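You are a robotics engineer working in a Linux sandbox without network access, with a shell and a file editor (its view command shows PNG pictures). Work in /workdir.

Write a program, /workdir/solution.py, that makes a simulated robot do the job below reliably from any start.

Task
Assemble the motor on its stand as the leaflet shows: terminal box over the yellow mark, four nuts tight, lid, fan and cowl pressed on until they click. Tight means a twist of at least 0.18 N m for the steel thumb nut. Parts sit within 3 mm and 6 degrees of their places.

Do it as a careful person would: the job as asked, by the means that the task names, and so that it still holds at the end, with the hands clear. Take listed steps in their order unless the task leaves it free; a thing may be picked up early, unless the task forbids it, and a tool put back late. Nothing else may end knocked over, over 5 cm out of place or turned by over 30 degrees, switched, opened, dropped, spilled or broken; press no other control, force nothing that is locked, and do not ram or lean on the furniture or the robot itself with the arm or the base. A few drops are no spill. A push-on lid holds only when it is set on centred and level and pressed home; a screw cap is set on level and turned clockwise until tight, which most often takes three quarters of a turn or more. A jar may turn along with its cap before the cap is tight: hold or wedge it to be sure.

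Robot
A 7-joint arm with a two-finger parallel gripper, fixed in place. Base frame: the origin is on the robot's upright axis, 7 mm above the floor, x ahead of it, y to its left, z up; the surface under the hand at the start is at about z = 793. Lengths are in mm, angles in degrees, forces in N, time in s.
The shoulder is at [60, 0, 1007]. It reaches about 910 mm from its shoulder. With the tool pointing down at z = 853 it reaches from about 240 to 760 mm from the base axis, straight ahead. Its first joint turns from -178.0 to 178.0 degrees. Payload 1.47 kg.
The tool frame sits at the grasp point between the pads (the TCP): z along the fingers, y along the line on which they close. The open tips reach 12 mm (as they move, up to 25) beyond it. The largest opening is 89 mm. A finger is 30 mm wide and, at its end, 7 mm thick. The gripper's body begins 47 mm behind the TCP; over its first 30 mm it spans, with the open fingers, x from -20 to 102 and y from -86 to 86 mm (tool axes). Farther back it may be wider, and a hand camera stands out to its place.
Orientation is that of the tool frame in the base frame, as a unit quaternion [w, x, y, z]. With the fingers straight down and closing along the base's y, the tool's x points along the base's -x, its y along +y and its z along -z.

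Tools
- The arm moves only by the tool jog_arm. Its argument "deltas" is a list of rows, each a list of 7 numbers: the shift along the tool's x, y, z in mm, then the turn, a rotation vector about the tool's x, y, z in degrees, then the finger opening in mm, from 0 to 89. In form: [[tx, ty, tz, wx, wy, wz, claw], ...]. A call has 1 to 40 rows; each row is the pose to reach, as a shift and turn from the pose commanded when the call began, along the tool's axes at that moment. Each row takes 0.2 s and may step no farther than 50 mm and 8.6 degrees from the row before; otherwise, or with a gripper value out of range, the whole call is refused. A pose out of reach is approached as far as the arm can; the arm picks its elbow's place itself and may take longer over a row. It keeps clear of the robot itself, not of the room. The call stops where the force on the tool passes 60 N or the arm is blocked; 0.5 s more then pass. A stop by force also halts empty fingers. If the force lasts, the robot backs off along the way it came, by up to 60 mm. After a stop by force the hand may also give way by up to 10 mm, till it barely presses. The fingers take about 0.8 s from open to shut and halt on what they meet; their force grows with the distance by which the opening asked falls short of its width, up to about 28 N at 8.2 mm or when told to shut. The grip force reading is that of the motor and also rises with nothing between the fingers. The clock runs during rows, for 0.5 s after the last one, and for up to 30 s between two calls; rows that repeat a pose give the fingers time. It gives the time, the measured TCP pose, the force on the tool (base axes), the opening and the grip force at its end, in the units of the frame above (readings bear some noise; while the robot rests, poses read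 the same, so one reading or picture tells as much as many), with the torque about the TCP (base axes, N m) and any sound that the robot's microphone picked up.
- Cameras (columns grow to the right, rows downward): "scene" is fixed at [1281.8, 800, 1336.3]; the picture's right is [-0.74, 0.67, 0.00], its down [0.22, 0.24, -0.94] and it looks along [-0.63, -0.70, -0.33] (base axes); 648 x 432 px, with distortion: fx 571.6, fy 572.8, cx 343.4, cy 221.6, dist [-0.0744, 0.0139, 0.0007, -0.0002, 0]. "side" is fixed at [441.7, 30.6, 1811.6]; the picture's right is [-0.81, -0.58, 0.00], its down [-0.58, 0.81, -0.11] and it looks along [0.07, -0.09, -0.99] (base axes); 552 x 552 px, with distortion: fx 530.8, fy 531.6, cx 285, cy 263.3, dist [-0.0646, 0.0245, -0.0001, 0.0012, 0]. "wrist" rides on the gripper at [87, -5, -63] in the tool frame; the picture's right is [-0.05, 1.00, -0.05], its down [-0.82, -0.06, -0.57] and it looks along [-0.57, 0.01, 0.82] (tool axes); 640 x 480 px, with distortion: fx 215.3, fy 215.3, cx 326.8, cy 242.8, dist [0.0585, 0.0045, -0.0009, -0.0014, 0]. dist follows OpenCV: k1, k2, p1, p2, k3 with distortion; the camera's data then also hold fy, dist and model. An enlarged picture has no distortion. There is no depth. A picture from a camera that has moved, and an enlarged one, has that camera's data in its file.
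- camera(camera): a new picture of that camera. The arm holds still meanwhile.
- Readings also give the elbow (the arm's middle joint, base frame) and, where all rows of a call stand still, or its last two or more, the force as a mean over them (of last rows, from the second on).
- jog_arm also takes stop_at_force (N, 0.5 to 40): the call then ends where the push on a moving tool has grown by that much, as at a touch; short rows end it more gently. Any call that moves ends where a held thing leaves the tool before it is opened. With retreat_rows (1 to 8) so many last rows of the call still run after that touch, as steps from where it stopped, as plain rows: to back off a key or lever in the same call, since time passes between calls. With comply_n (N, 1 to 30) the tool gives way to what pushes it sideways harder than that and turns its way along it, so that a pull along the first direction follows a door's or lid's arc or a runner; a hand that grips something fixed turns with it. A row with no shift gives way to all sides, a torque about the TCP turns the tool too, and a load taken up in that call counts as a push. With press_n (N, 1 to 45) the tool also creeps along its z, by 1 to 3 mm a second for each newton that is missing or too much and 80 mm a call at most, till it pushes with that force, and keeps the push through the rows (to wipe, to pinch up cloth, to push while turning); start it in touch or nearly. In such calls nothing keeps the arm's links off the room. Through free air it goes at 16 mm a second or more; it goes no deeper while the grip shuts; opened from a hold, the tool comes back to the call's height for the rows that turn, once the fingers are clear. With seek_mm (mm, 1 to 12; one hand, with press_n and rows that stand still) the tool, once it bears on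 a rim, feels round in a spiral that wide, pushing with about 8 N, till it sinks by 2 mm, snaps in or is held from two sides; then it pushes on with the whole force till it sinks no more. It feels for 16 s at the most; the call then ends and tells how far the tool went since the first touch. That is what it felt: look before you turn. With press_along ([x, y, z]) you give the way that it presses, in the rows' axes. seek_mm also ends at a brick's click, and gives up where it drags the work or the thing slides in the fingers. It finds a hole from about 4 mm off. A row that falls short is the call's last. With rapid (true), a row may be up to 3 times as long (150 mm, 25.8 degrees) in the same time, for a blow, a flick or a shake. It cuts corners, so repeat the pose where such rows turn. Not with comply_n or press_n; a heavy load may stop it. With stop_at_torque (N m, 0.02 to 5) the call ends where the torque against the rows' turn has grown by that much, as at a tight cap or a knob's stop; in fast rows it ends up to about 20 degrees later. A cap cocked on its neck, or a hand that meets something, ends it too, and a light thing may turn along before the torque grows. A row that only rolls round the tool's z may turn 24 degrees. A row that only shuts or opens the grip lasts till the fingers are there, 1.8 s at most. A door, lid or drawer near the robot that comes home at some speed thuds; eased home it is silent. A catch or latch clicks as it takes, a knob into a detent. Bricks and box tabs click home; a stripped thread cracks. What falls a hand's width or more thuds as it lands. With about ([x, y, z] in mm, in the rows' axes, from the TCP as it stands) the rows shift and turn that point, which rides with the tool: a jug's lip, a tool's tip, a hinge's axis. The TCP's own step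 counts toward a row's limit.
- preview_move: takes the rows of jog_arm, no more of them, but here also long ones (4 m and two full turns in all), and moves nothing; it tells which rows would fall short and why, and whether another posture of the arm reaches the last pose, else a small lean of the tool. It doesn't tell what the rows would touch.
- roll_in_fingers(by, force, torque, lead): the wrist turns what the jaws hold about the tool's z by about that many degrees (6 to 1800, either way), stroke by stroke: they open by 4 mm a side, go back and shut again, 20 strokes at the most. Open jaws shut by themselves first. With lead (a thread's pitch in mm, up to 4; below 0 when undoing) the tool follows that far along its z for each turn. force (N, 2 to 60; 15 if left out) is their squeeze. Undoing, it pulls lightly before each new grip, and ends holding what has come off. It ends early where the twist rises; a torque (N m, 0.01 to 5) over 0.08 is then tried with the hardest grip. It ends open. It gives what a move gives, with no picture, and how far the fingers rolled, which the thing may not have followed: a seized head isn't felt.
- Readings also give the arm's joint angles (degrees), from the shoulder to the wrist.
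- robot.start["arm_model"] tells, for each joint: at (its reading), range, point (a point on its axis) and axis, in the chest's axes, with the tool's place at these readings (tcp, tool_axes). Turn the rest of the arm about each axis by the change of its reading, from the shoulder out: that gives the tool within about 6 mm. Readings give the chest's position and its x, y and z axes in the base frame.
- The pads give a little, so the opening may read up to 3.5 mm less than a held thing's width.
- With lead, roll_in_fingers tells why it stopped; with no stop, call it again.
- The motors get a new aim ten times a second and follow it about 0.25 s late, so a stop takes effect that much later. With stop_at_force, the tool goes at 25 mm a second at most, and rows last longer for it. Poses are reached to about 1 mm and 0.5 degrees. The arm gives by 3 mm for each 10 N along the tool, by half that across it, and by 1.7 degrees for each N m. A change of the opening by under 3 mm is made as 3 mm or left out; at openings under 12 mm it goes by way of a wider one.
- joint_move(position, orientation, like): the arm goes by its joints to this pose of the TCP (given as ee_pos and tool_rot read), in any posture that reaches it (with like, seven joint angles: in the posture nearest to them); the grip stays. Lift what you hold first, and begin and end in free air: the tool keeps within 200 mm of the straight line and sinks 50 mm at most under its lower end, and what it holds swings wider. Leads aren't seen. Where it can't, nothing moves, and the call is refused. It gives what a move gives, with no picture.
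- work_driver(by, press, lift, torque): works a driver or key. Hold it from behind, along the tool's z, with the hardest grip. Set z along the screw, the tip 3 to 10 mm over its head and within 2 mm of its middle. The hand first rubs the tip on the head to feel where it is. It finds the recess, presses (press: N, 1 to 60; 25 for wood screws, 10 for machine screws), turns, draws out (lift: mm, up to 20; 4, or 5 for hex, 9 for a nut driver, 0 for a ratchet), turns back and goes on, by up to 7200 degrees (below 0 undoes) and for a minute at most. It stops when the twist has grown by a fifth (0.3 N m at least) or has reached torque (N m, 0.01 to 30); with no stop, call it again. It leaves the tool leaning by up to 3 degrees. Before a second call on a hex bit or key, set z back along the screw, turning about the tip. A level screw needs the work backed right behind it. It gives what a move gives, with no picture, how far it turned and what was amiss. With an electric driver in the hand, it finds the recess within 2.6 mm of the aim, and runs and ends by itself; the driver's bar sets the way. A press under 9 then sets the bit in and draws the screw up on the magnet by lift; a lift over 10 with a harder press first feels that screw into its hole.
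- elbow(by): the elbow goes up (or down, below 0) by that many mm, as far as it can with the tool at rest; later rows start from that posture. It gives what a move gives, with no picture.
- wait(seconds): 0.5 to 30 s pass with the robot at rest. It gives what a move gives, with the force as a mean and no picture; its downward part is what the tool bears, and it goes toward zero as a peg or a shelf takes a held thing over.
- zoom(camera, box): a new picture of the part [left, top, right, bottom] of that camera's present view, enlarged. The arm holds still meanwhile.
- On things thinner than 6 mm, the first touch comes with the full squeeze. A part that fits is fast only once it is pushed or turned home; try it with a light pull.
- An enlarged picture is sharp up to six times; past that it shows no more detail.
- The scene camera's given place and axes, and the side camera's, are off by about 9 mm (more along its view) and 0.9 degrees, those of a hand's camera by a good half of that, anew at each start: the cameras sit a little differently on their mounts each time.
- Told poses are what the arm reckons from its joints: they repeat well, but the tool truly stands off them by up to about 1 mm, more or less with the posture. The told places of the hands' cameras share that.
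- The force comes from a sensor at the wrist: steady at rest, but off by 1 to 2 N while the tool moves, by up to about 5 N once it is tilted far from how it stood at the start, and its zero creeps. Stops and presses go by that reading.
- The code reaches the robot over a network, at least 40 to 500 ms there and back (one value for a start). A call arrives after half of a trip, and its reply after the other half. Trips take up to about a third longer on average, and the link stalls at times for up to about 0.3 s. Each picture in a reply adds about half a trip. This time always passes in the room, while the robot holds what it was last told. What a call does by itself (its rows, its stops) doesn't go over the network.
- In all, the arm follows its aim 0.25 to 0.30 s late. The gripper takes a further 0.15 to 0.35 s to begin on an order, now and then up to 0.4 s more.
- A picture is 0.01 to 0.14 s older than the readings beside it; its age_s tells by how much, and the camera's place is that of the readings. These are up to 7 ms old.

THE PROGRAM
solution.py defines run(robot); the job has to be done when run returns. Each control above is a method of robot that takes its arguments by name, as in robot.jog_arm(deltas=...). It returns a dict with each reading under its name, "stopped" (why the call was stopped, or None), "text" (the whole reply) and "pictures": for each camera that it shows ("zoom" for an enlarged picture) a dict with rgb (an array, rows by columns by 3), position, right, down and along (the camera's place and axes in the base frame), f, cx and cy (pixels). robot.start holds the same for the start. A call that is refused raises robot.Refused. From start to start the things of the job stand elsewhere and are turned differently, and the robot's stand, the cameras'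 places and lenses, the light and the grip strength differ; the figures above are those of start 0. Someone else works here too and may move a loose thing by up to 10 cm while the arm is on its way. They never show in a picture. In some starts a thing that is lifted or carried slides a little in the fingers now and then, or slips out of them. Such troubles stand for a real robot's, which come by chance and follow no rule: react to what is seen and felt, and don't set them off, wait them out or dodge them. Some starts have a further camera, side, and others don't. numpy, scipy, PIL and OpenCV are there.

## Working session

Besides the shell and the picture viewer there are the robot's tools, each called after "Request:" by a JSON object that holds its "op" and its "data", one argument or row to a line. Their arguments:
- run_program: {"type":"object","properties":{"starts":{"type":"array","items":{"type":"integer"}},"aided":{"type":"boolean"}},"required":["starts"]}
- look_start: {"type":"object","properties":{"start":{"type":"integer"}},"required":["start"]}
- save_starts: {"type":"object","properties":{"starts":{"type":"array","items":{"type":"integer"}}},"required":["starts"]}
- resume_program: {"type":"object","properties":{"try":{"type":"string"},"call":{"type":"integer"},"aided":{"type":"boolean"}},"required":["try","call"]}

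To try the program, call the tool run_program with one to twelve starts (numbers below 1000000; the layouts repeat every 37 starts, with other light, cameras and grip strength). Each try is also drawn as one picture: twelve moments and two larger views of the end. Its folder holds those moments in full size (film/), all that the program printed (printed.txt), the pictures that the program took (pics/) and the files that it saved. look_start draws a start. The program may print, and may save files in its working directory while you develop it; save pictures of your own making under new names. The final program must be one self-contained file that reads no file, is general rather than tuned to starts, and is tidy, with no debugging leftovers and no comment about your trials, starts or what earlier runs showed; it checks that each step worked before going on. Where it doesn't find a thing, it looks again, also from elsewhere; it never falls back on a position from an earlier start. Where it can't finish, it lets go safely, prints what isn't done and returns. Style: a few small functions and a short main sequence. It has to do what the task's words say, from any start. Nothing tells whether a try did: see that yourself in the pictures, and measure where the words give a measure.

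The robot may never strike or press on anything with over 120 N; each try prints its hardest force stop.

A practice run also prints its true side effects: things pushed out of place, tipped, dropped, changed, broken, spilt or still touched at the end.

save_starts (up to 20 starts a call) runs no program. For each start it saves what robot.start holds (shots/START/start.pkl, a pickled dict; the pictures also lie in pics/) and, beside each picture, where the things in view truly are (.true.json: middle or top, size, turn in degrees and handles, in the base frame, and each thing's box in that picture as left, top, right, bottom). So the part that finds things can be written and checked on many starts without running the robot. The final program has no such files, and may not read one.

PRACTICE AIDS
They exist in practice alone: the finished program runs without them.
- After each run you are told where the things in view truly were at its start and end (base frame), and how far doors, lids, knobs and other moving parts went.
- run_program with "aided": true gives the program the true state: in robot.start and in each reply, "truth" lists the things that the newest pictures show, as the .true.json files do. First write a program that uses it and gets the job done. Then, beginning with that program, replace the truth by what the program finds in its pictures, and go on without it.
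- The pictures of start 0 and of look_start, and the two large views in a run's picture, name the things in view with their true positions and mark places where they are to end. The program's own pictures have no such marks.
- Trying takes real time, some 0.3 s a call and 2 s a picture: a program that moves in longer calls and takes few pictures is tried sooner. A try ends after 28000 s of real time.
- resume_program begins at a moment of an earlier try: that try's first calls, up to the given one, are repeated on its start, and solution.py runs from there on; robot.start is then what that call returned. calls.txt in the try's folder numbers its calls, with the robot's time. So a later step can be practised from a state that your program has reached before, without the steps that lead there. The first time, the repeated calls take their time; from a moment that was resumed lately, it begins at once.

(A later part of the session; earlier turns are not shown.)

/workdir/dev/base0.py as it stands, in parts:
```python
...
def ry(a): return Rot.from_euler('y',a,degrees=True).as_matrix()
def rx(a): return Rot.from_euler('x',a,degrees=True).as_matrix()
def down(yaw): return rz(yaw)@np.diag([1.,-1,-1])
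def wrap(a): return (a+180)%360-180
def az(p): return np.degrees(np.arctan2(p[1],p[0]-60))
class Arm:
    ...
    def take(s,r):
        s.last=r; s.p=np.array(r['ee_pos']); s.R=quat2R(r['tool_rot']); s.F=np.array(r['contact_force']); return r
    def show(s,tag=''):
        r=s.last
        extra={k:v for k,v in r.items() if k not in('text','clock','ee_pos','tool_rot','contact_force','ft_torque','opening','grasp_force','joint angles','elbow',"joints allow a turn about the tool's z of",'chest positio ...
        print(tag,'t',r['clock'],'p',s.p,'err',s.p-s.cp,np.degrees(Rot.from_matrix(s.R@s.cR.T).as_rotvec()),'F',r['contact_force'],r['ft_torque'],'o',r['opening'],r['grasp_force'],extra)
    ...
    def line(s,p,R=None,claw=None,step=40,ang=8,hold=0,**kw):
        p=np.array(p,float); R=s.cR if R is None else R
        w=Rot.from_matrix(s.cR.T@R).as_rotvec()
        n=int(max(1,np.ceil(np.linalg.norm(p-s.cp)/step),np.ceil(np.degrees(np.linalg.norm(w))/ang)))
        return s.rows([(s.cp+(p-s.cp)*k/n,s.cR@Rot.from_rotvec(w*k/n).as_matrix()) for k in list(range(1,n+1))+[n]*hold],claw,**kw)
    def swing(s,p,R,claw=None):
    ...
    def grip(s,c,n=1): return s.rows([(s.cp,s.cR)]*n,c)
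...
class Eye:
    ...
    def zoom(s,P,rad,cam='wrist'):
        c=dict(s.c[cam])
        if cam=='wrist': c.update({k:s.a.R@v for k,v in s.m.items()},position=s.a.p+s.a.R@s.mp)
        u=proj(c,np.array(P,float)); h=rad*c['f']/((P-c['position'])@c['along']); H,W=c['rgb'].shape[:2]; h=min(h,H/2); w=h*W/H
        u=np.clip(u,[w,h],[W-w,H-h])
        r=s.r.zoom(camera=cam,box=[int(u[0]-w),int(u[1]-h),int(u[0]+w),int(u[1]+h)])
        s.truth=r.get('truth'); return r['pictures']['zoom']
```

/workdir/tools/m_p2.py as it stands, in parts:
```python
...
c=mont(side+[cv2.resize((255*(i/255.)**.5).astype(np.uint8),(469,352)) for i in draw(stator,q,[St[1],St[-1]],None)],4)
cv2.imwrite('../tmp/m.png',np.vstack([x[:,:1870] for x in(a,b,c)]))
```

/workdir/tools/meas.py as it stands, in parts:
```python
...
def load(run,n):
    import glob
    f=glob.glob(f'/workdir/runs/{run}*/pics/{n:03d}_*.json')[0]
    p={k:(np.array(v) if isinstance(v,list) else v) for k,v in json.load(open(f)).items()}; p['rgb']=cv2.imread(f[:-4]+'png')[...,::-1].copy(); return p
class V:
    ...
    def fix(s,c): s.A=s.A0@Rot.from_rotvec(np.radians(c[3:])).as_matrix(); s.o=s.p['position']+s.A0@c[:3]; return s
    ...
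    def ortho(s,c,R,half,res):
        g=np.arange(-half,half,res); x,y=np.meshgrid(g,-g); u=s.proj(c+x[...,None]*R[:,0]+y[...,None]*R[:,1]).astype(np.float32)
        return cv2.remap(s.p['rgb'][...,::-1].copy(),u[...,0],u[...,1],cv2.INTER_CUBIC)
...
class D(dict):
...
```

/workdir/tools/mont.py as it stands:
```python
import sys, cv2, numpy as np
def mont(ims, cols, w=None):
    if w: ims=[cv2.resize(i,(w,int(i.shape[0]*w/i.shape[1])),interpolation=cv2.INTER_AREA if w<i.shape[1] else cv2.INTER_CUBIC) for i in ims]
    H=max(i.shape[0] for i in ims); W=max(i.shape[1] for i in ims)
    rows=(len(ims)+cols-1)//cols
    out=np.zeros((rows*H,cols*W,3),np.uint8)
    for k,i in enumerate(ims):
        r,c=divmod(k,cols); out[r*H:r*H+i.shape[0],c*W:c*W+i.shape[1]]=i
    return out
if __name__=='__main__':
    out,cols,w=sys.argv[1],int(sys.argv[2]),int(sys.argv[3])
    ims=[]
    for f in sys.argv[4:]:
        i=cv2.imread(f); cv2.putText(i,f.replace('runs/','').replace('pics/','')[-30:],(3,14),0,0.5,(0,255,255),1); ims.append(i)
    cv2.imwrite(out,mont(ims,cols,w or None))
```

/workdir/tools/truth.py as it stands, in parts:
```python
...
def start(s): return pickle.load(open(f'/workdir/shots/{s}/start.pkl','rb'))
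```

View /workdir/tmp/m.png

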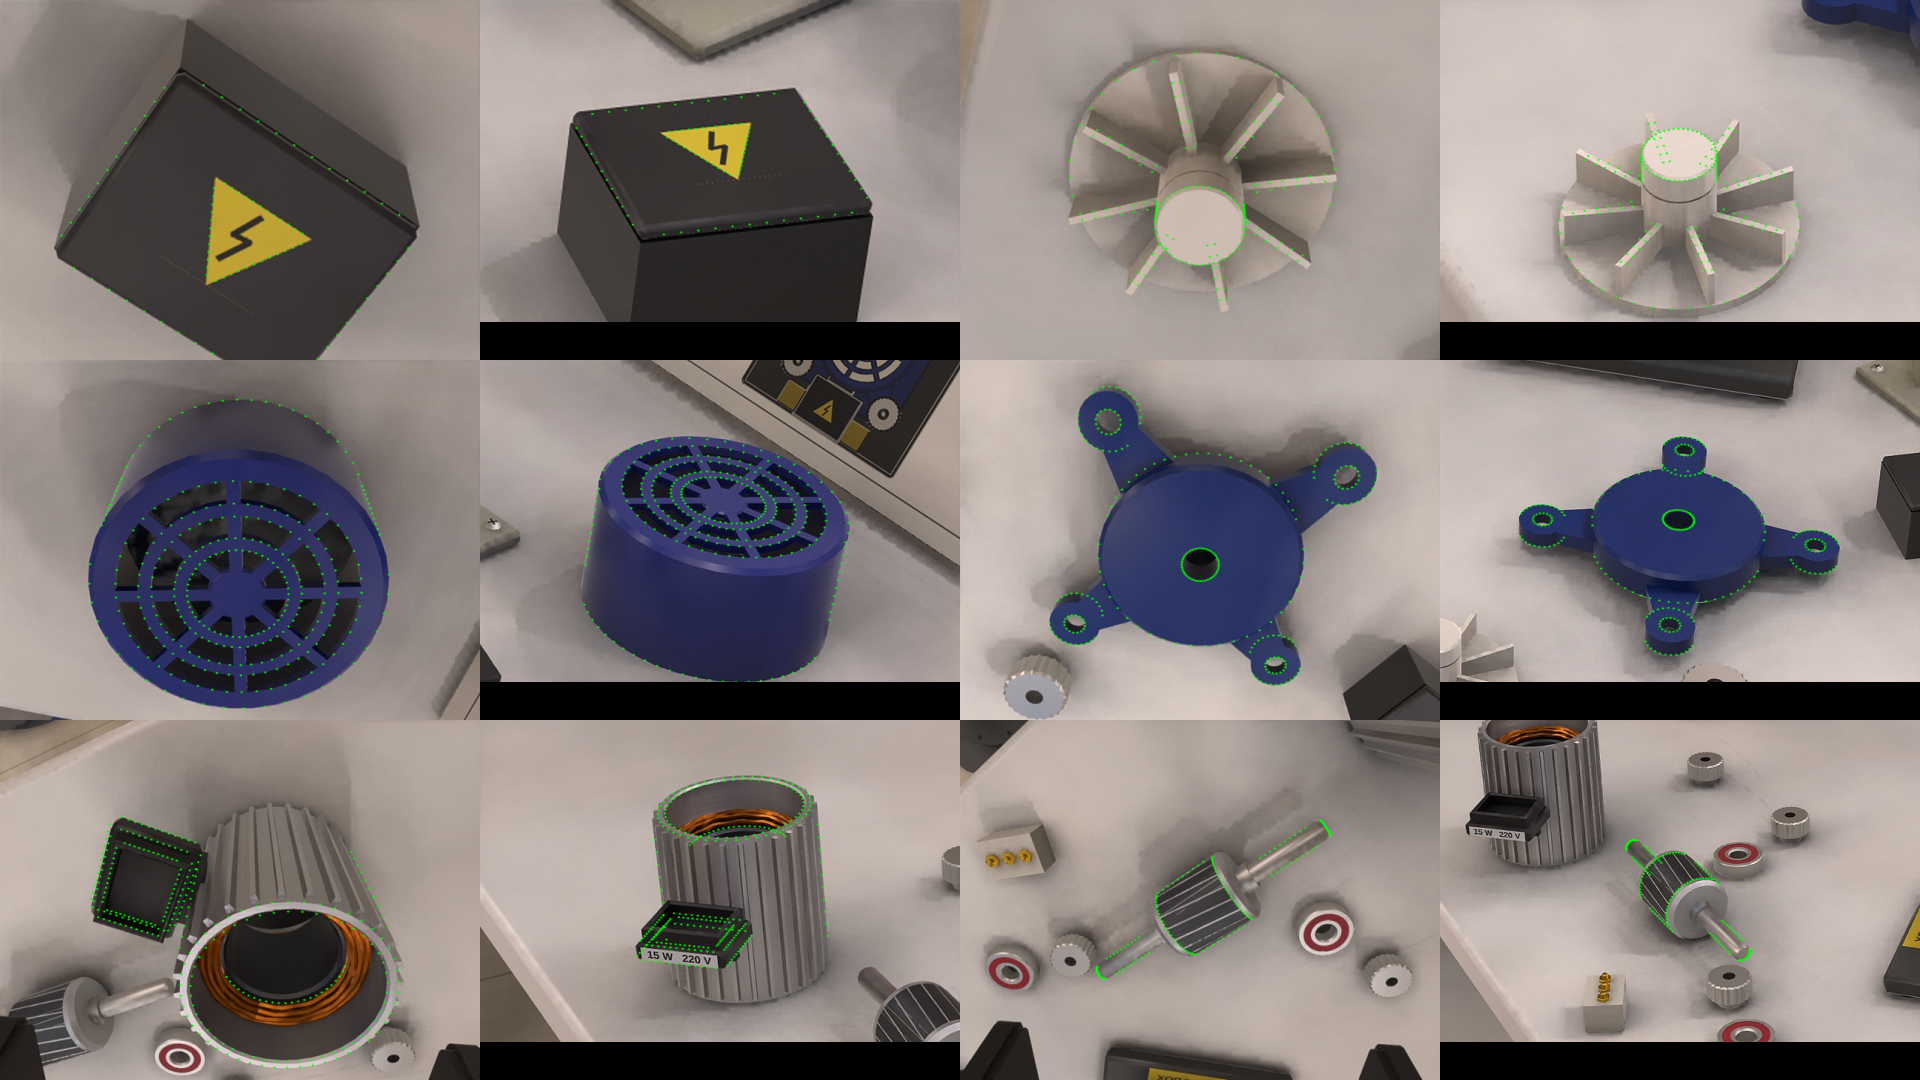

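```bash
cd /workdir/tools && python3 m_p2.py
```

```text
n 876 med 0.132 {'a': 19.88, 'b': 16.1, 'c': -52.86, 'h': 45.07, 'a2': 14.65, 'b2': 10.57, 'a3': 17.37, 'b3': 13.54, 'h2': 52.21, 'yaw': 0.5}
```

View /workdir/tmp/m.png

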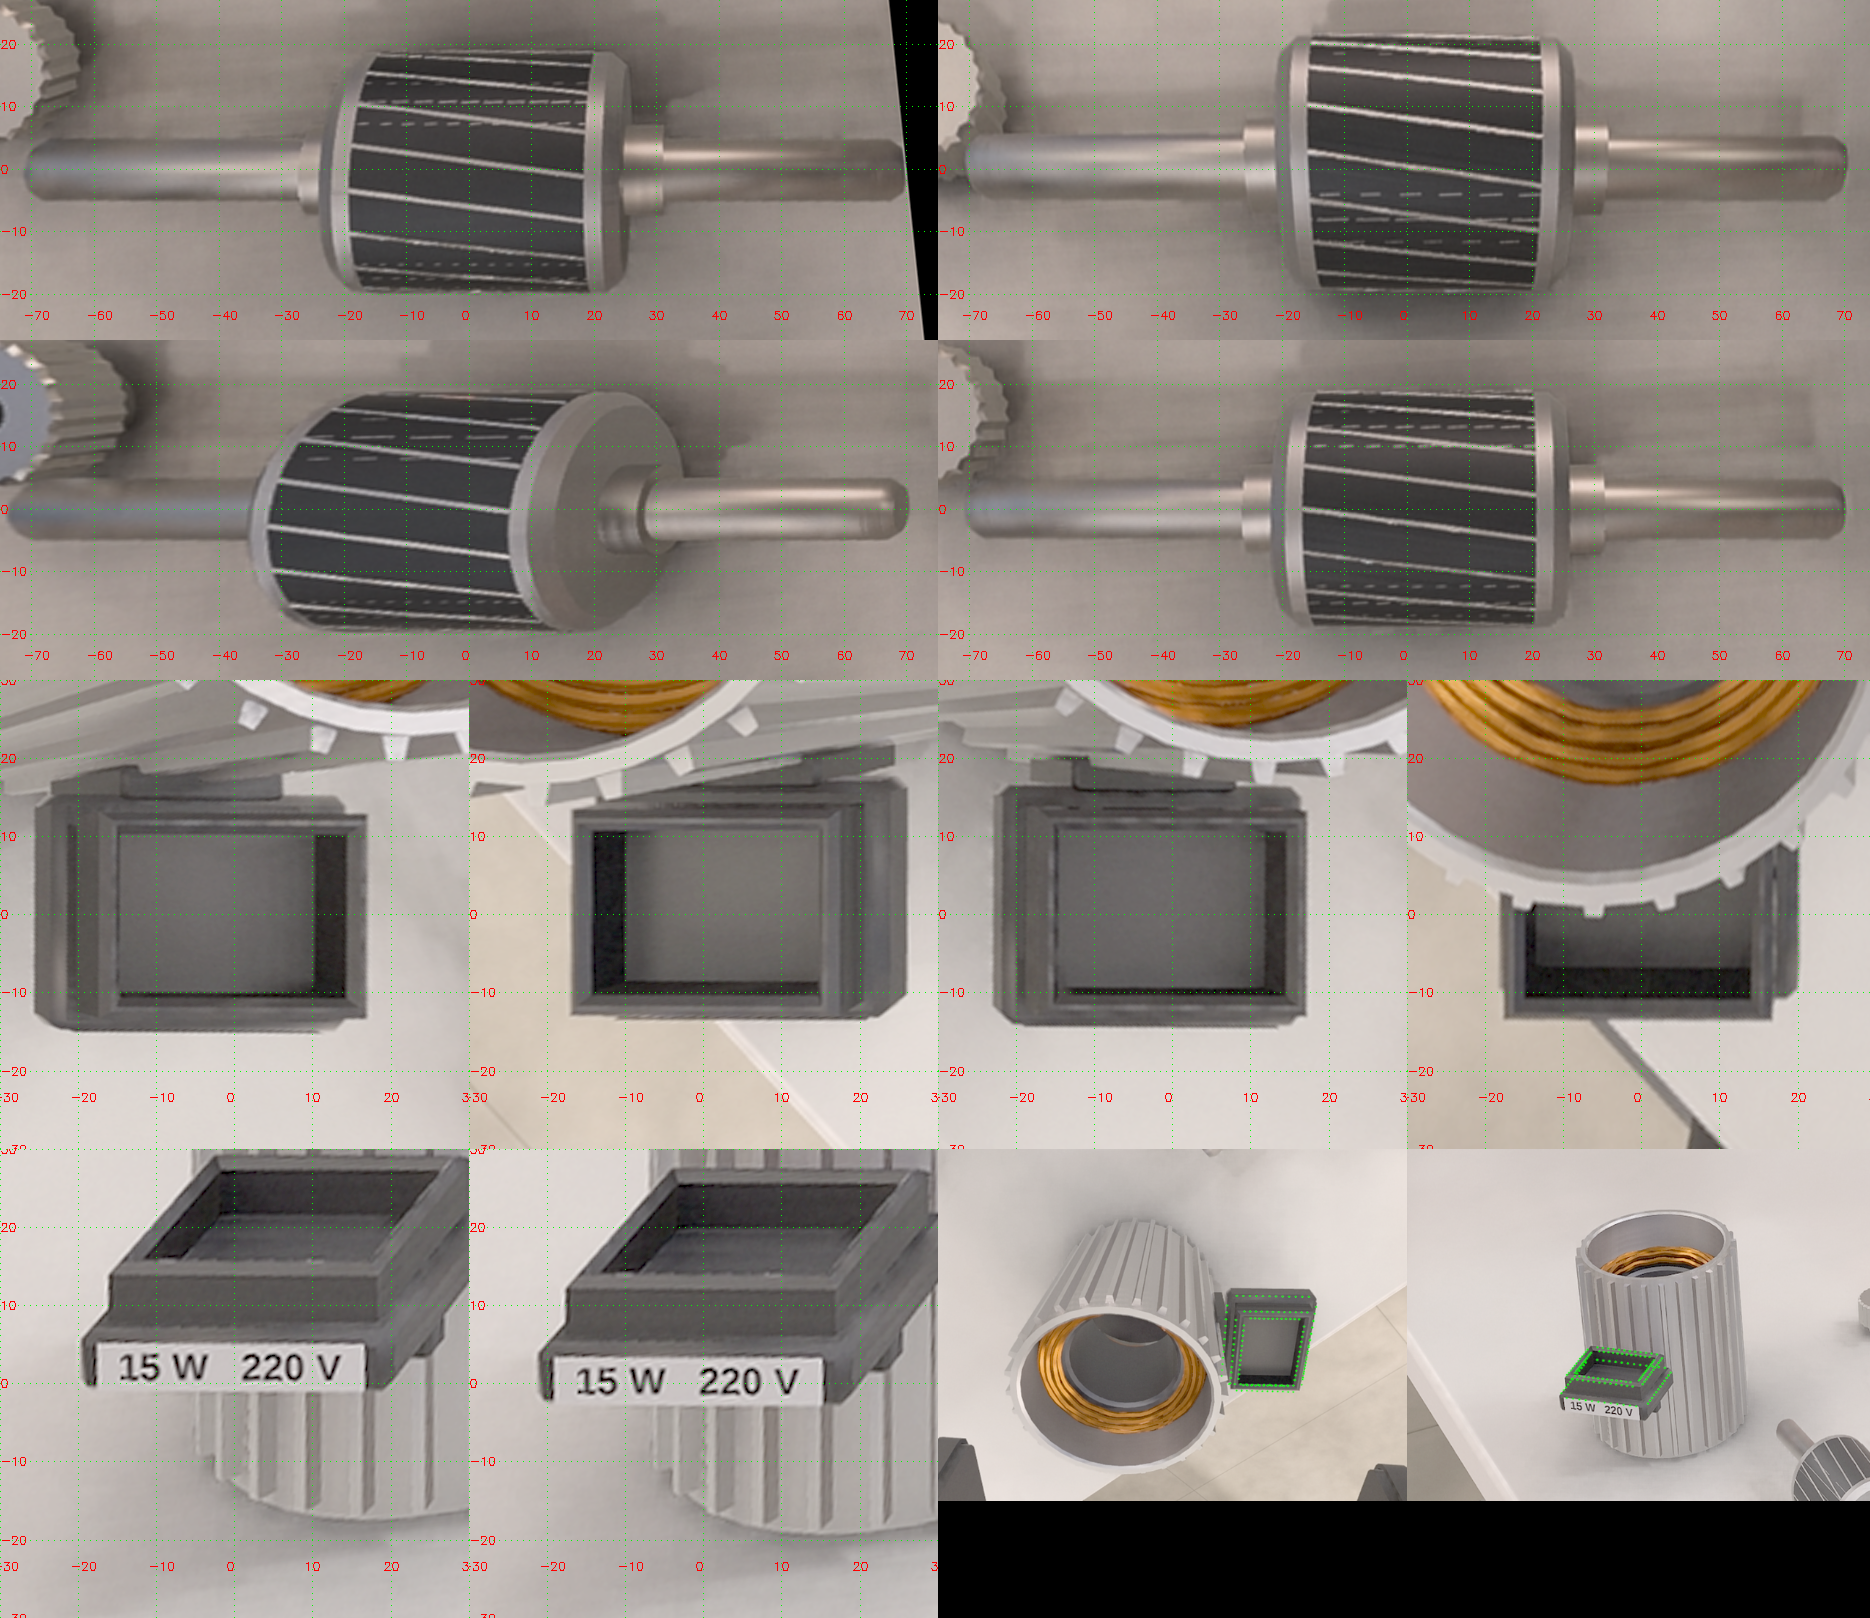

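```bash
cd /workdir && cat dev/base0.py - > solution.py <<'E'
def run(robot):
    a=Arm(robot); e=Eye(robot,a); T=robot.start['truth']; shots=[]
    def Z(tag,P,rad,cam='wrist'):
        p=e.zoom(np.array(P,float),rad,cam); shots.append(dict(tag=tag,cam=cam,pic=p,p=a.p,R=a.R,o=a.last['opening']))
    def sync(): a.cp,a.cR=a.p.copy(),a.R.copy()
    def settle(P,R):
        for i in range(3):
            sync(); a.line(P,R); print('  settle',a.p-P,np.degrees(Rot.from_matrix(a.R@R.T).as_rotvec()))
    z0=795
    def view(P,yaw,tilt,dist,roll=0):
        R=down(az(P)+yaw)@rx(roll)@ry(tilt); p=np.array(P)-R@(e.mp+dist*e.m['along'])
        a.swing(p,R); sync()
    H=np.array([430,450,820])
    for yaw,tilt in((120,0),(0,35),(-110,0)):
        view(H,yaw,tilt,290); Z('holder',H,60)
    print(a.last['joint angles']); a.take(robot.elbow(by=100)); a.show('elbow'); print(a.last['joint angles'])
    L=np.array([470,650,900])
    for P,yaw in (([400,380,1080],-165),([250,520,1080],150)):
        a.swing(P,down(az(P)+yaw)); sync(); Z('leaflet',L,210)
    Z('leaflet',L,200,'scene')
    P=np.array([200,300,z0+120]); 
    v=P-e.c['scene']['position']; va=np.degrees(np.arctan2(v[1],v[0])); print('va',va,az(P))
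    q=Rot.from_matrix(down(va+180)).as_quat(); t=time.time(); print(a.last['clock'])
    a.take(robot.joint_move(position=[200,300,z0+220],orientation=[q[3],*q[:3]],like=[az(P),0,0,110,0,70,-wrap(va+180-az(P))])); sync(); a.show('jm'); print(a.last['joint angles'],time.time()-t)
    for yaw in (va+180,va-90):
        a.swing(P,down(yaw)); settle(P,down(yaw))
        for o in (89,40,10):
            a.grip(o); Z('hand',a.p+[0,0,30],70,'scene')
        Z('hand',a.p+[0,0,130],190,'scene')
    P=np.array([180,290,z0+50])
    for o in (0,30,66,89):
        a.line(P); a.grip(o)
        r=a.line(P-[0,0,50],step=1,stop_at_force=3); print('touch',o,a.p,a.F); 
        for k in range(3):
            a.line(a.cp-[0,0,1],hold=2); print('  in',a.p,a.last['mean force'])
    a.line(P+[0,0,100]); print(a.last['joint angles'])
    a.take(robot.jog_arm(deltas=[[0,0,0,0,0,-20*k,89] for k in range(1,8)])); print(a.last['joint angles'],a.p)
    print(robot.preview_move(deltas=[[0,0,0,0,0,0,89],[600,0,0,0,0,0,89]]))
    pickle.dump(shots,open('shots.pkl','wb'))
E
```

```text
(no output)
```

Request:
{"op": "run_program", "data": {
  "starts": [26],
  "aided": true
}}

```text
start 26: the program ran to its end; ended at 109 s after 64 calls; force stops 0; side effects: none; picture: runs/006_start26/film.png
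truly, at the start (base frame, mm): ball bearing middle [108.0, 545.0, 799.0], turned 82.0 degrees; ball bearing middle [165.0, 368.0, 799.0], turned -6.0 degrees; stator middle [-16.0, 533.0, 835.0], turned 1.0 degrees; rotor middle [98.0, 474.0, 813.0], turned 45.0 degrees; end shield middle [327.0, 313.0, 804.0], turned -41.0 degrees; terminal board middle [86.0, 379.0, 806.0], turned 108.0 degrees; steel thumb nut middle [129.0, 587.0, 803.0], turned -64.0 degrees; steel thumb nut middle [145.0, 407.0, 803.0], turned 131.0 degrees; steel thumb nut middle [54.0, 649.0, 803.0], turned 25.0 degrees; steel thumb nut middle [350.0, 232.0, 803.0], turned 104.0 degrees; terminal box lid middle [425.0, 355.0, 808.0], turned -157.0 degrees; cooling fan middle [252.0, 227.0, 807.0], turned -16.0 degrees; fan cowl middle [513.0, 429.0, 815.0], turned -167.0 degrees; motor stand middle [295.0, 491.0, 867.0], turned -92.0 degrees
truly, at the end (base frame, mm): ball bearing middle [108.0, 545.0, 799.0], turned 82.0 degrees; ball bearing middle [165.0, 368.0, 799.0], turned -6.0 degrees; stator middle [-16.0, 533.0, 835.0], turned 1.0 degrees; rotor middle [98.0, 474.0, 813.0], turned 45.0 degrees; end shield middle [327.0, 313.0, 804.0], turned -41.0 degrees; terminal board middle [86.0, 379.0, 806.0], turned 108.0 degrees; steel thumb nut middle [129.0, 587.0, 803.0], turned -64.0 degrees; steel thumb nut middle [145.0, 407.0, 803.0], turned 131.0 degrees; steel thumb nut middle [54.0, 649.0, 803.0], turned 25.0 degrees; steel thumb nut middle [350.0, 232.0, 803.0], turned 104.0 degrees; terminal box lid middle [425.0, 355.0, 808.0], turned -157.0 degrees; cooling fan middle [252.0, 227.0, 807.0], turned -16.0 degrees; fan cowl middle [513.0, 429.0, 815.0], turned -167.0 degrees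; motor stand middle [295.0, 491.0, 867.0], turned -92.0 degrees
 290.1 806.9] [-2.03, -2.07, 8.42]
[74.0, -30.2, -6.0, 148.5, -3.0, 61.6, 53.8]
[102.9, -35.1, -31.6, 147.6, -19.3, 64.8, -72.3] [179.6 289.8 945. ]
{'stopped': None, 'text': "would fall short: row 2 (row 2: the arm would meet the robot's body; short by 269.0 mm and 0.0 degrees; another posture of the arm reaches the last pose)", 'would fall short': "row 2 (row 2: the arm would meet the robot's body; short by 269.0 mm and 0.0 degrees; another posture of the arm reaches the last pose)", 'truth': [{'name': 'ball bearing', 'centre': [108.0, 545.0, 799.0], 'size': [30.0, 30.0, 9.0], 'yaw': 82.0, 'tilt': 0, 'foot_top_z': [795.0, 804.0]}, {'name': 'ball bearing', 'centre': [165.0, 368.0, 799.0], 'size': [30.0, 30.0, 9.0], 'yaw': -6.0, 'tilt': 0, 'foot_top_z': [795.0, 804.0]}, {'name': 'stator', 'centre': [-16.0, 533.0, 835.0], 'size': [71.0, 105.0, 80.0], 'yaw': 1.0, 'tilt': 0, 'foot_top_z': [795.0, 875.0]}, {'name': 'rotor', 'centre': [98.0, 474.0, 813.0], 'size': [37.0, 37.0, 138.0], 'yaw': 45.0, 'tilt': 90, 'foot_top_z': [795.0, 832.0]}, {'name': 'end shield', 'centre': [327.0, 313.0, 804.0], 'size': [92.0, 92.0, 19.0], 'yaw': -41.0, 'tilt': 0, 'foot_top_z': [795.0, 814.0]}, {'name': 'terminal board', 'centre': [86.0, 379.0, 806.0], 'size': [28.0, 20.0, 22.0], 'yaw': 108.0, 'tilt': 0, 'foot_top_z': [795.0, 816.0]}, {'name': 'steel thumb nut', 'centre': [129.0, 587.0, 803.0], 'size': [24.0, 24.0, 16.0], 'yaw': -64.0, 'tilt': 0, 'foot_top_z': [795.0, 811.0]}, {'name': 'steel thumb nut', 'centre': [145.0, 407.0, 803.0], 'size': [24.0, 24.0, 16.0], 'yaw': 131.0, 'tilt': 0, 'foot_top_z': [795.0, 811.0]}, {'name': 'steel thumb nut', 'centre': [54.0, 649.0, 803.0], 'size': [24.0, 24.0, 16.0], 'yaw': 25.0, 'tilt': 0,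 'foot_top_z': [795.0, 811.0]}, {'name': 'steel thumb nut', 'centre': [350.0, 232.0, 803.0], 'size': [24.0, 24.0, 16.0], 'yaw': 104.0, 'tilt': 0, 'foot_top_z': [795.0, 811.0]}, {'name': 'terminal box lid', 'centre': [425.0, 355.0, 808.0], 'size': [40.0, 32.0, 26.0], 'yaw': -157.0, 'tilt': 0, 'foot_top_z': [795.0, 821.0]}, {'name': 'cooling fan', 'centre': [252.0, 227.0, 807.0], 'size': [58.0, 58.0, 24.0], 'yaw': -16.0, 'tilt': 0, 'foot_top_z': [795.0, 819.0]}, {'name': 'fan cowl', 'centre': [513.0, 429.0, 815.0], 'size': [71.0, 71.0, 40.0], 'yaw': -167.0, 'tilt': 0, 'foot_top_z': [795.0, 834.0]}, {'name': 'motor stand', 'centre': [295.0, 491.0, 867.0], 'size': [132.0, 140.0, 144.0], 'yaw': -92.0, 'tilt': 0, 'foot_top_z': [795.0, 939.0]}], 'pictures': {}}
```

```bash
cd /workdir && d=$(ls -d runs/* | tail -1); cut -c1-260 $d/printed.txt | head -14; cd tools; cat > m_hand.py <<'E'
from meas import *
S=pickle.load(open('/workdir/runs/006_start26/shots.pkl','rb'))
q0=D(pickle.load(open('q2.pkl','rb'))); w=np.array([q0['w%d'%i] for i in range(6)]); sc=np.array([3.3,-4.6,-13.71,0.34,-0.21,-0.21])
def grid(im,half,res,step=10,gam=1,dz=0):
    im=(255*(im/255.)**gam).astype(np.uint8)
    for k in range(-half//step*step,half+1,step):
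        p=int(round((k+half)/res)); 
        for j in range(0,im.shape[0],4):
            if 0<=p<im.shape[0]: im[j,p]=(0,255,0); im[p,j]=(0,255,0)
        cv2.putText(im,str(k),(p-8,im.shape[0]-5),0,.35,(0,0,255)); cv2.putText(im,str(k-dz),(0,p+4),0,.35,(0,0,255))
    return im
H=[s for s in S if s['tag']=='hand']; ims=[]
for i in (0,1,3,4,5,7):
    s=H[i]; R=s['R']; v=V(s['pic'],'s').fix(sc); big=i%4==3; dz=120 if big else 40
    B=np.stack([R[:,1],-R[:,2]],1) if i<4 else np.stack([R[:,0],-R[:,2]],1)
    off=R[:,0]*12 if i<4 else R[:,1]*np.sign(R[:,1]@(v.o-s['p']))*(0 if big else s['o']/2+7)
    half=200 if big else 90
    ims.append(grid(v.ortho(s['p']+off-R[:,2]*dz,B,half,half/320),half,half/320,20 if big else 10,.55,dz))
cv2.imwrite('../tmp/m.png',mont(ims,3))
cv2.imwrite('../tmp/m1.png',mont([s['pic']['rgb'][:,:640,::-1] for s in S if s['tag']!='hand'],3))
E
python3 m_hand.py
```

```text
[64.6, 17.5, -22.2, 87.9, 6.5, 75.9, 101.3]
elbow t 15.2 p [ 448.9  403.7 1016.4] err [-0.1  0.2  0.1] [ 0.  -0.  -0.1] F [0.1, 0.1, 0.1] [-0.01, 0.02, 0.0] o 88.8 0.0 {'out of reach, approached as far as the arm can': 'row 1'}
[64.6, 17.5, -22.1, 87.8, 6.5, 75.9, 101.4]
va 106.47812855373029 64.98310652189998
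28.0
jm t 34.7 p [ 200.5  300.1 1014.7] err [0. 0. 0.] [0. 0. 0.] F [-0.3, 0.1, -0.5] [-0.02, -0.04, 0.0] o 88.8 0.1 {}
[60.6, -28.7, 3.6, 135.9, 1.7, 72.8, 136.9] 3.4565043449401855
  settle [0.2 0.  0.2] [0.23 0.12 0.03]
  settle [0.2 0.1 0.2] [-0.32 -0.05  0.03]
  settle [-0.9 -0.1 -0.8] [0.16 0.02 0.03]
  settle [ 0.3  0.3 -0.2] [-0.32 -0.16 -0.04]
  settle [-0.5 -0.7  0. ] [ 0.24 -0.08 -0.04]
  settle [ 0.6  0.5 -0.5] [ 0.05  0.47 -0.04]
touch 0 [179.9 290.2 819.1] [-0.9  0.   0.5]
```

View /workdir/tmp/m.png

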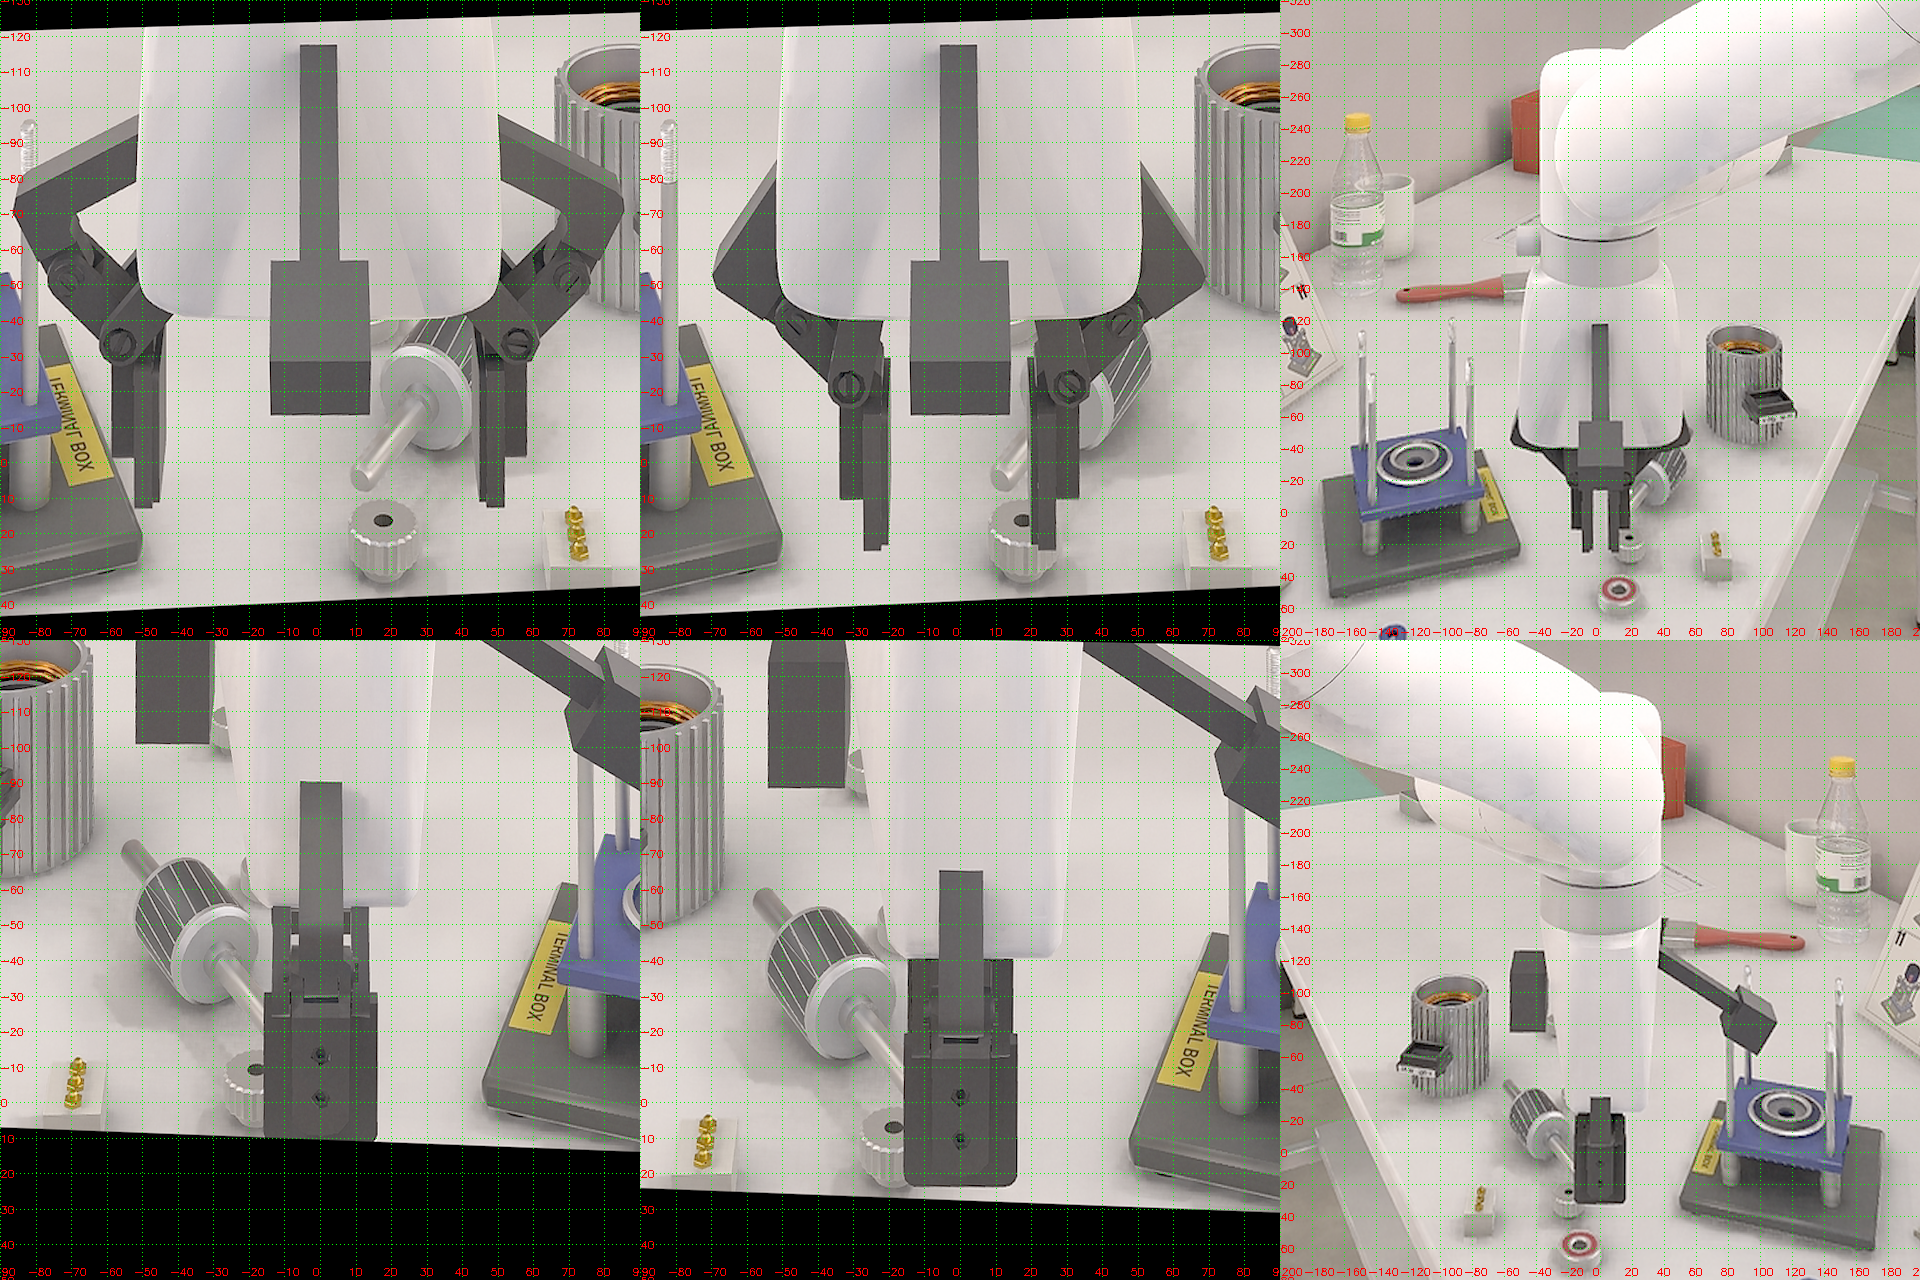

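View /workdir/tmp/m1.png

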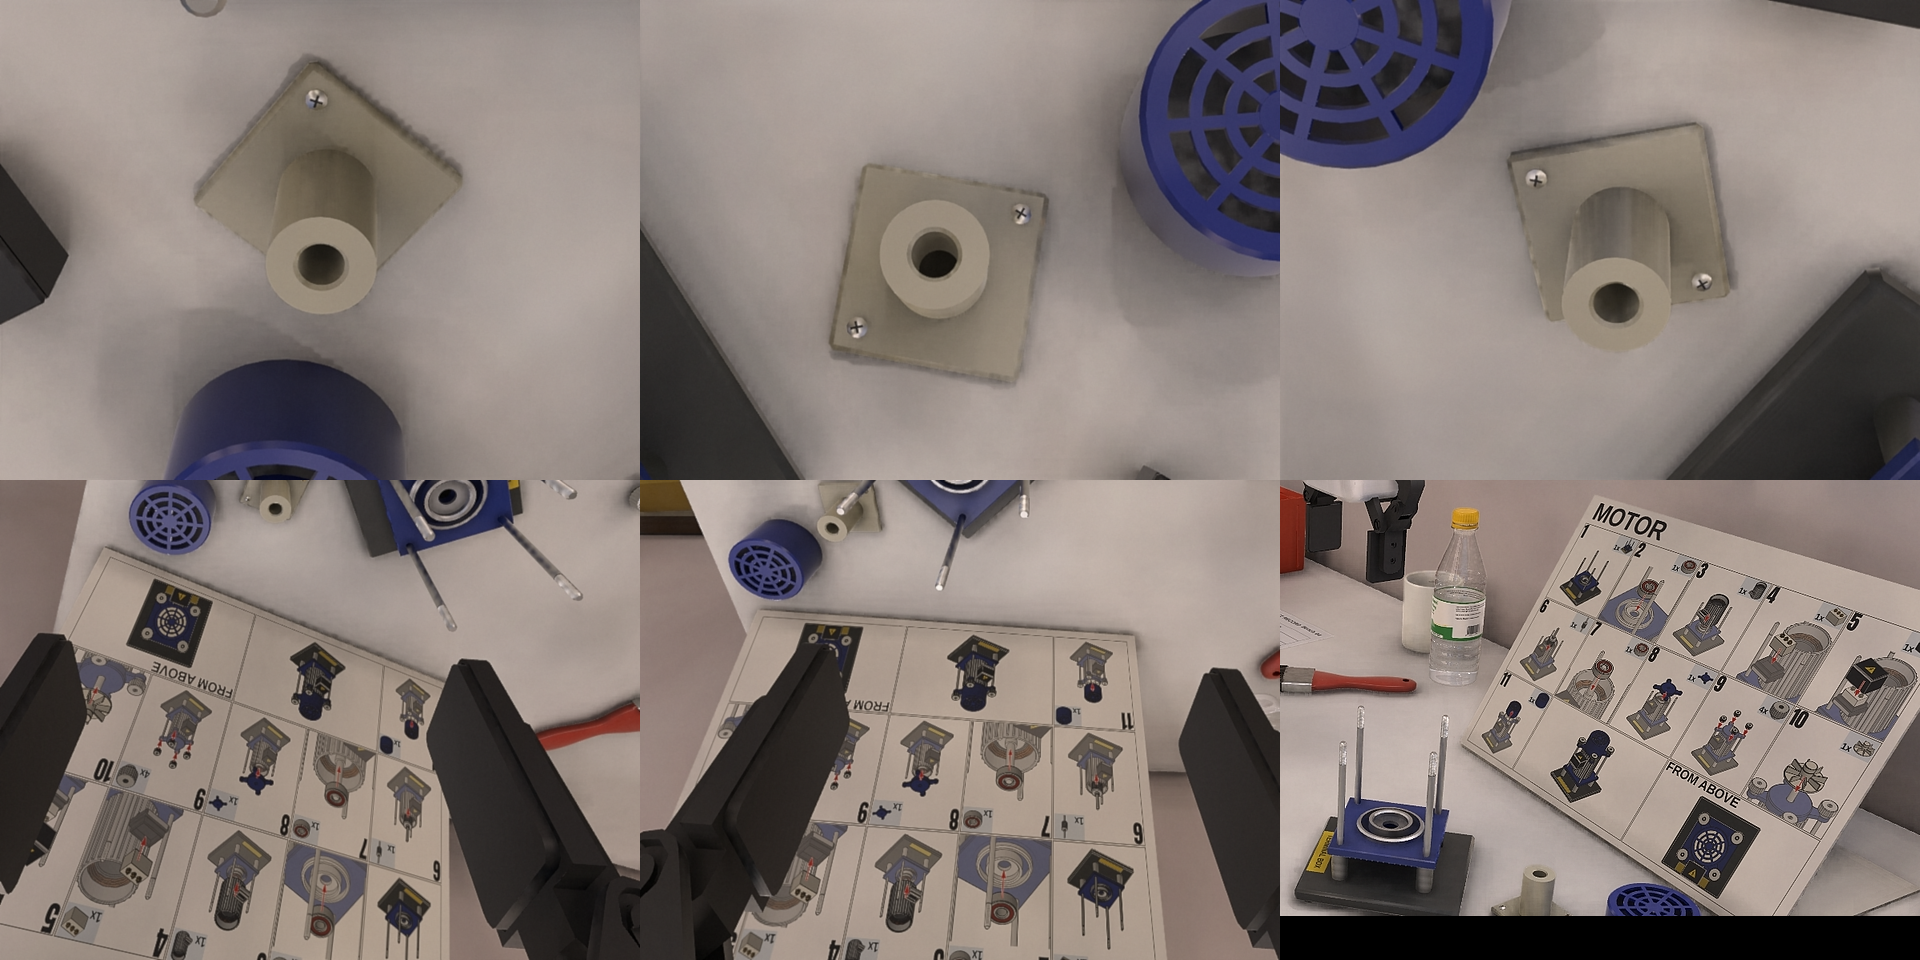

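```bash
cd /workdir && sed -n 14,29p runs/006_start26/printed.txt | cut -c1-200; cat dev/base0.py - > solution.py <<'E'
def run(robot):
    a=Arm(robot)
    P=np.array([200,350,950.]); a.swing(P,down(az(P)+90))
    def sh(t): print(t,a.p-a.cp,np.degrees(Rot.from_matrix(a.R@a.cR.T).as_rotvec()),a.last['joint angles'])
    sh('0')
    for k in range(3): a.line(a.cp); sh('zero')
    for k in range(4): a.line(a.cp+[.1,0,0]); sh('x.1')
    for k in range(4): a.line(a.cp+[.5,0,0]); sh('x.5')
    for k in range(4): a.line(a.cp+[0,0,-.5]); sh('z.5')
    for k in range(4): a.line(a.cp+[0,0,-5]); sh('z5')
    for k in range(4): a.line(a.cp+[0,0,5],step=1,hold=4); sh('z5 hold')
    for k in range(4): a.line(a.cp+[0,0,-5],step=1,stop_at_force=5); sh('z5 stop')
    for k in range(4): a.line(a.cp+[0,0,5],step=1,comply_n=5); sh('z5 comply'); print(a.p)
    for k in range(2): a.take(robot.wait(seconds=1)); sh('wait')
E
```

```text
touch 0 [179.9 290.2 819.1] [-0.9  0.   0.5]
  in [180.  290.3 819.1] [-1.14, -0.78, 2.93]
  in [179.9 290.4 819. ] [-1.75, -2.14, 5.73]
  in [179.9 290.4 819. ] [-2.31, -3.39, 8.38]
touch 30 [180.1 289.9 819.8] [-0.1  0.   0.5]
  in [180.1 290.1 819.7] [-0.46, -0.27, 2.54]
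  in [180.1 290.3 819.7] [-1.14, -1.41, 5.28]
  in [180.  290.3 819.6] [-1.62, -2.99, 8.13]
touch 66 [179.9 290.7 814.5] [-0.8  0.3  0.8]
  in [179.9 290.9 814.4] [-1.09, 0.37, 2.8]
  in [180.1 290.3 814.2] [-1.95, 0.18, 5.07]
  in [180.  290.5 814.1] [-2.56, -1.27, 8.11]
touch 89 [180.7 290.  807.2] [-0.5  0.1  0.4]
  in [180.7 290.  807. ] [-0.58, -0.08, 2.45]
  in [180.7 289.8 806.9] [0.57, 0.39, 4.15]
  in [180.6 290.1 806.9] [-2.03, -2.07, 8.42]
```

Request:
{"op": "run_program", "data": {
  "starts": [26]
}}

```text
start 26: the program ran to its end; ended at 44 s after 34 calls; force stops 0; side effects: none; picture: runs/007_start26/film.png
truly, at the start (base frame, mm): ball bearing middle [108.0, 545.0, 799.0], turned 82.0 degrees; ball bearing middle [165.0, 368.0, 799.0], turned -6.0 degrees; stator middle [-16.0, 533.0, 835.0], turned 1.0 degrees; rotor middle [98.0, 474.0, 813.0], turned 45.0 degrees; end shield middle [327.0, 313.0, 804.0], turned -41.0 degrees; terminal board middle [86.0, 379.0, 806.0], turned 108.0 degrees; steel thumb nut middle [129.0, 587.0, 803.0], turned -64.0 degrees; steel thumb nut middle [145.0, 407.0, 803.0], turned 131.0 degrees; steel thumb nut middle [54.0, 649.0, 803.0], turned 25.0 degrees; steel thumb nut middle [350.0, 232.0, 803.0], turned 104.0 degrees; terminal box lid middle [425.0, 355.0, 808.0], turned -157.0 degrees; cooling fan middle [252.0, 227.0, 807.0], turned -16.0 degrees; fan cowl middle [513.0, 429.0, 815.0], turned -167.0 degrees; motor stand middle [295.0, 491.0, 867.0], turned -92.0 degrees
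truly, at the end (base frame, mm): ball bearing middle [108.0, 545.0, 799.0], turned 82.0 degrees; ball bearing middle [165.0, 368.0, 799.0], turned -6.0 degrees; stator middle [-16.0, 533.0, 835.0], turned 1.0 degrees; rotor middle [98.0, 474.0, 813.0], turned 45.0 degrees; end shield middle [327.0, 313.0, 804.0], turned -41.0 degrees; terminal board middle [86.0, 379.0, 806.0], turned 108.0 degrees; steel thumb nut middle [129.0, 587.0, 803.0], turned -64.0 degrees; steel thumb nut middle [145.0, 407.0, 803.0], turned 131.0 degrees; steel thumb nut middle [54.0, 649.0, 803.0], turned 25.0 degrees; steel thumb nut middle [350.0, 232.0, 803.0], turned 104.0 degrees; terminal box lid middle [425.0, 355.0, 808.0], turned -157.0 degrees; cooling fan middle [252.0, 227.0, 807.0], turned -16.0 degrees; fan cowl middle [513.0, 429.0, 815.0], turned -167.0 degrees; motor stand middle [295.0, 491.0, 867.0], turned -92.0 degrees
 [-0.11  0.02  0.01] [82.4, -17.1, -13.3, 136.9, -4.5, 59.9, -86.3]
x.1 [ 0.  -0.2 -0.2] [-0.11  0.02  0.01] [82.4, -17.1, -13.3, 136.9, -4.5, 59.9, -86.3]
x.5 [ 0.6  0.  -0.3] [-0.11  0.02  0.13] [82.4, -17.0, -13.4, 136.8, -4.5, 59.9, -86.5]
x.5 [ 0.1  0.1 -0.3] [-0.11  0.02  0.01] [82.4, -17.0, -13.4, 136.8, -4.5, 59.9, -86.5]
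x.5 [ 0.6  0.2 -0.1] [-0.11  0.02  0.01] [82.3, -16.9, -13.5, 136.7, -4.5, 59.9, -86.6]
x.5 [ 0.1  0.3 -0.1] [-0.11  0.02  0.01] [82.3, -16.9, -13.5, 136.7, -4.5, 59.9, -86.6]
z.5 [0.1 0.3 0.5] [-0.11  0.02  0.01] [82.3, -16.9, -13.5, 136.7, -4.5, 59.9, -86.6]
z.5 [ 0.4 -0.9 -0.3] [-0.11  0.02  0.01] [82.2, -17.0, -13.5, 137.0, -4.6, 59.7, -86.6]
z.5 [ 0.3 -0.9  0.3] [-0.11  0.02  0.01] [82.3, -17.0, -13.5, 137.0, -4.6, 59.7, -86.6]
z.5 [ 0.2 -0.8 -0.2] [-0.11  0.02  0.01] [82.2, -16.9, -13.5, 137.1, -4.6, 59.5, -86.7]
z5 [ 0.3 -0.5  0.2] [-0.11  0.02  0.01] [82.2, -16.5, -13.6, 137.5, -4.5, 58.7, -86.7]
z5 [ 0.3 -0.5  0.1] [-0.11  0.02  0.01] [82.1, -16.2, -13.6, 138.1, -4.5, 57.8, -86.8]
z5 [ 0.7 -0.3 -0.2] [-0.11  0.02  0.01] [82.1, -15.7, -13.6, 138.6, -4.4, 56.9, -86.8]
z5 [ 0.6  0.1 -0.5] [-0.11  0.02  0.01] [82.0, -15.2, -13.6, 139.1, -4.3, 55.9, -86.9]
z5 hold [ 0.4 -0.5  0.1] [-0.11  0.02  0.01] [82.0, -15.8, -13.5, 138.7, -4.4, 56.9, -86.9]
z5 hold [ 0.3 -0.6 -0.6] [-0.11  0.02  0.01] [81.9, -16.2, -13.4, 138.2, -4.4, 57.7, -86.8]
z5 hold [0.2 0.1 0.3] [-0.11  0.02  0.01] [81.9, -16.4, -13.2, 137.4, -4.4, 58.7, -86.8]
z5 hold [ 0.5 -0.1  0.2] [-0.11  0.02  0.01] [84.5, -17.0, -15.6, 136.9, -5.3, 59.6, -86.1]
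z5 stop [ 0.4 -0.2 -0.4] [-0.11  0.02  0.01] [84.4, -16.6, -15.6, 137.6, -5.2, 58.7, -86.1]
z5 stop [ 0.6 -0.1  0. ] [-0.11  0.02  0.01] [84.4, -16.2, -15.7, 138.0, -5.1, 57.8, -86.2]
z5 stop [0.5 0.1 0.4] [-0.11  0.02  0.01] [84.3, -15.8, -15.7, 138.5, -5.1, 57.0, -86.3]
z5 stop [0.5 0.2 0.1] [-0.11  0.02  0.01] [84.2, -15.4, -15.7, 139.0, -5.0, 56.0, -86.4]
z5 comply [0. 0. 0.] [0. 0. 0.] [84.2, -15.8, -15.6, 138.6, -5.1, 56.8, -86.3]
[203.  349.8 932.7]
z5 comply [0. 0. 0.] [0. 0. 0.] [84.1, -16.3, -15.4, 138.1, -5.1, 57.8, -86.3]
[202.8 349.5 938.1]
z5 comply [0. 0. 0.] [0. 0. 0.] [84.0, -16.6, -15.3, 137.6, -5.1, 58.6, -86.2]
[202.9 349.3 942.8]
z5 comply [0. 0. 0.] [0. 0. 0.] [84.0, -17.0, -15.2, 137.0, -5.1, 59.6, -86.2]
[202.7 349.6 947.6]
wait [0.  0.1 0. ] [-0.11  0.02  0.  ] [84.0, -17.0, -15.2, 137.0, -5.1, 59.6, -86.2]
wait [0.  0.1 0. ] [-0.11  0.02  0.  ] [84.0, -17.0, -15.2, 137.0, -5.1, 59.6, -86.2]
```

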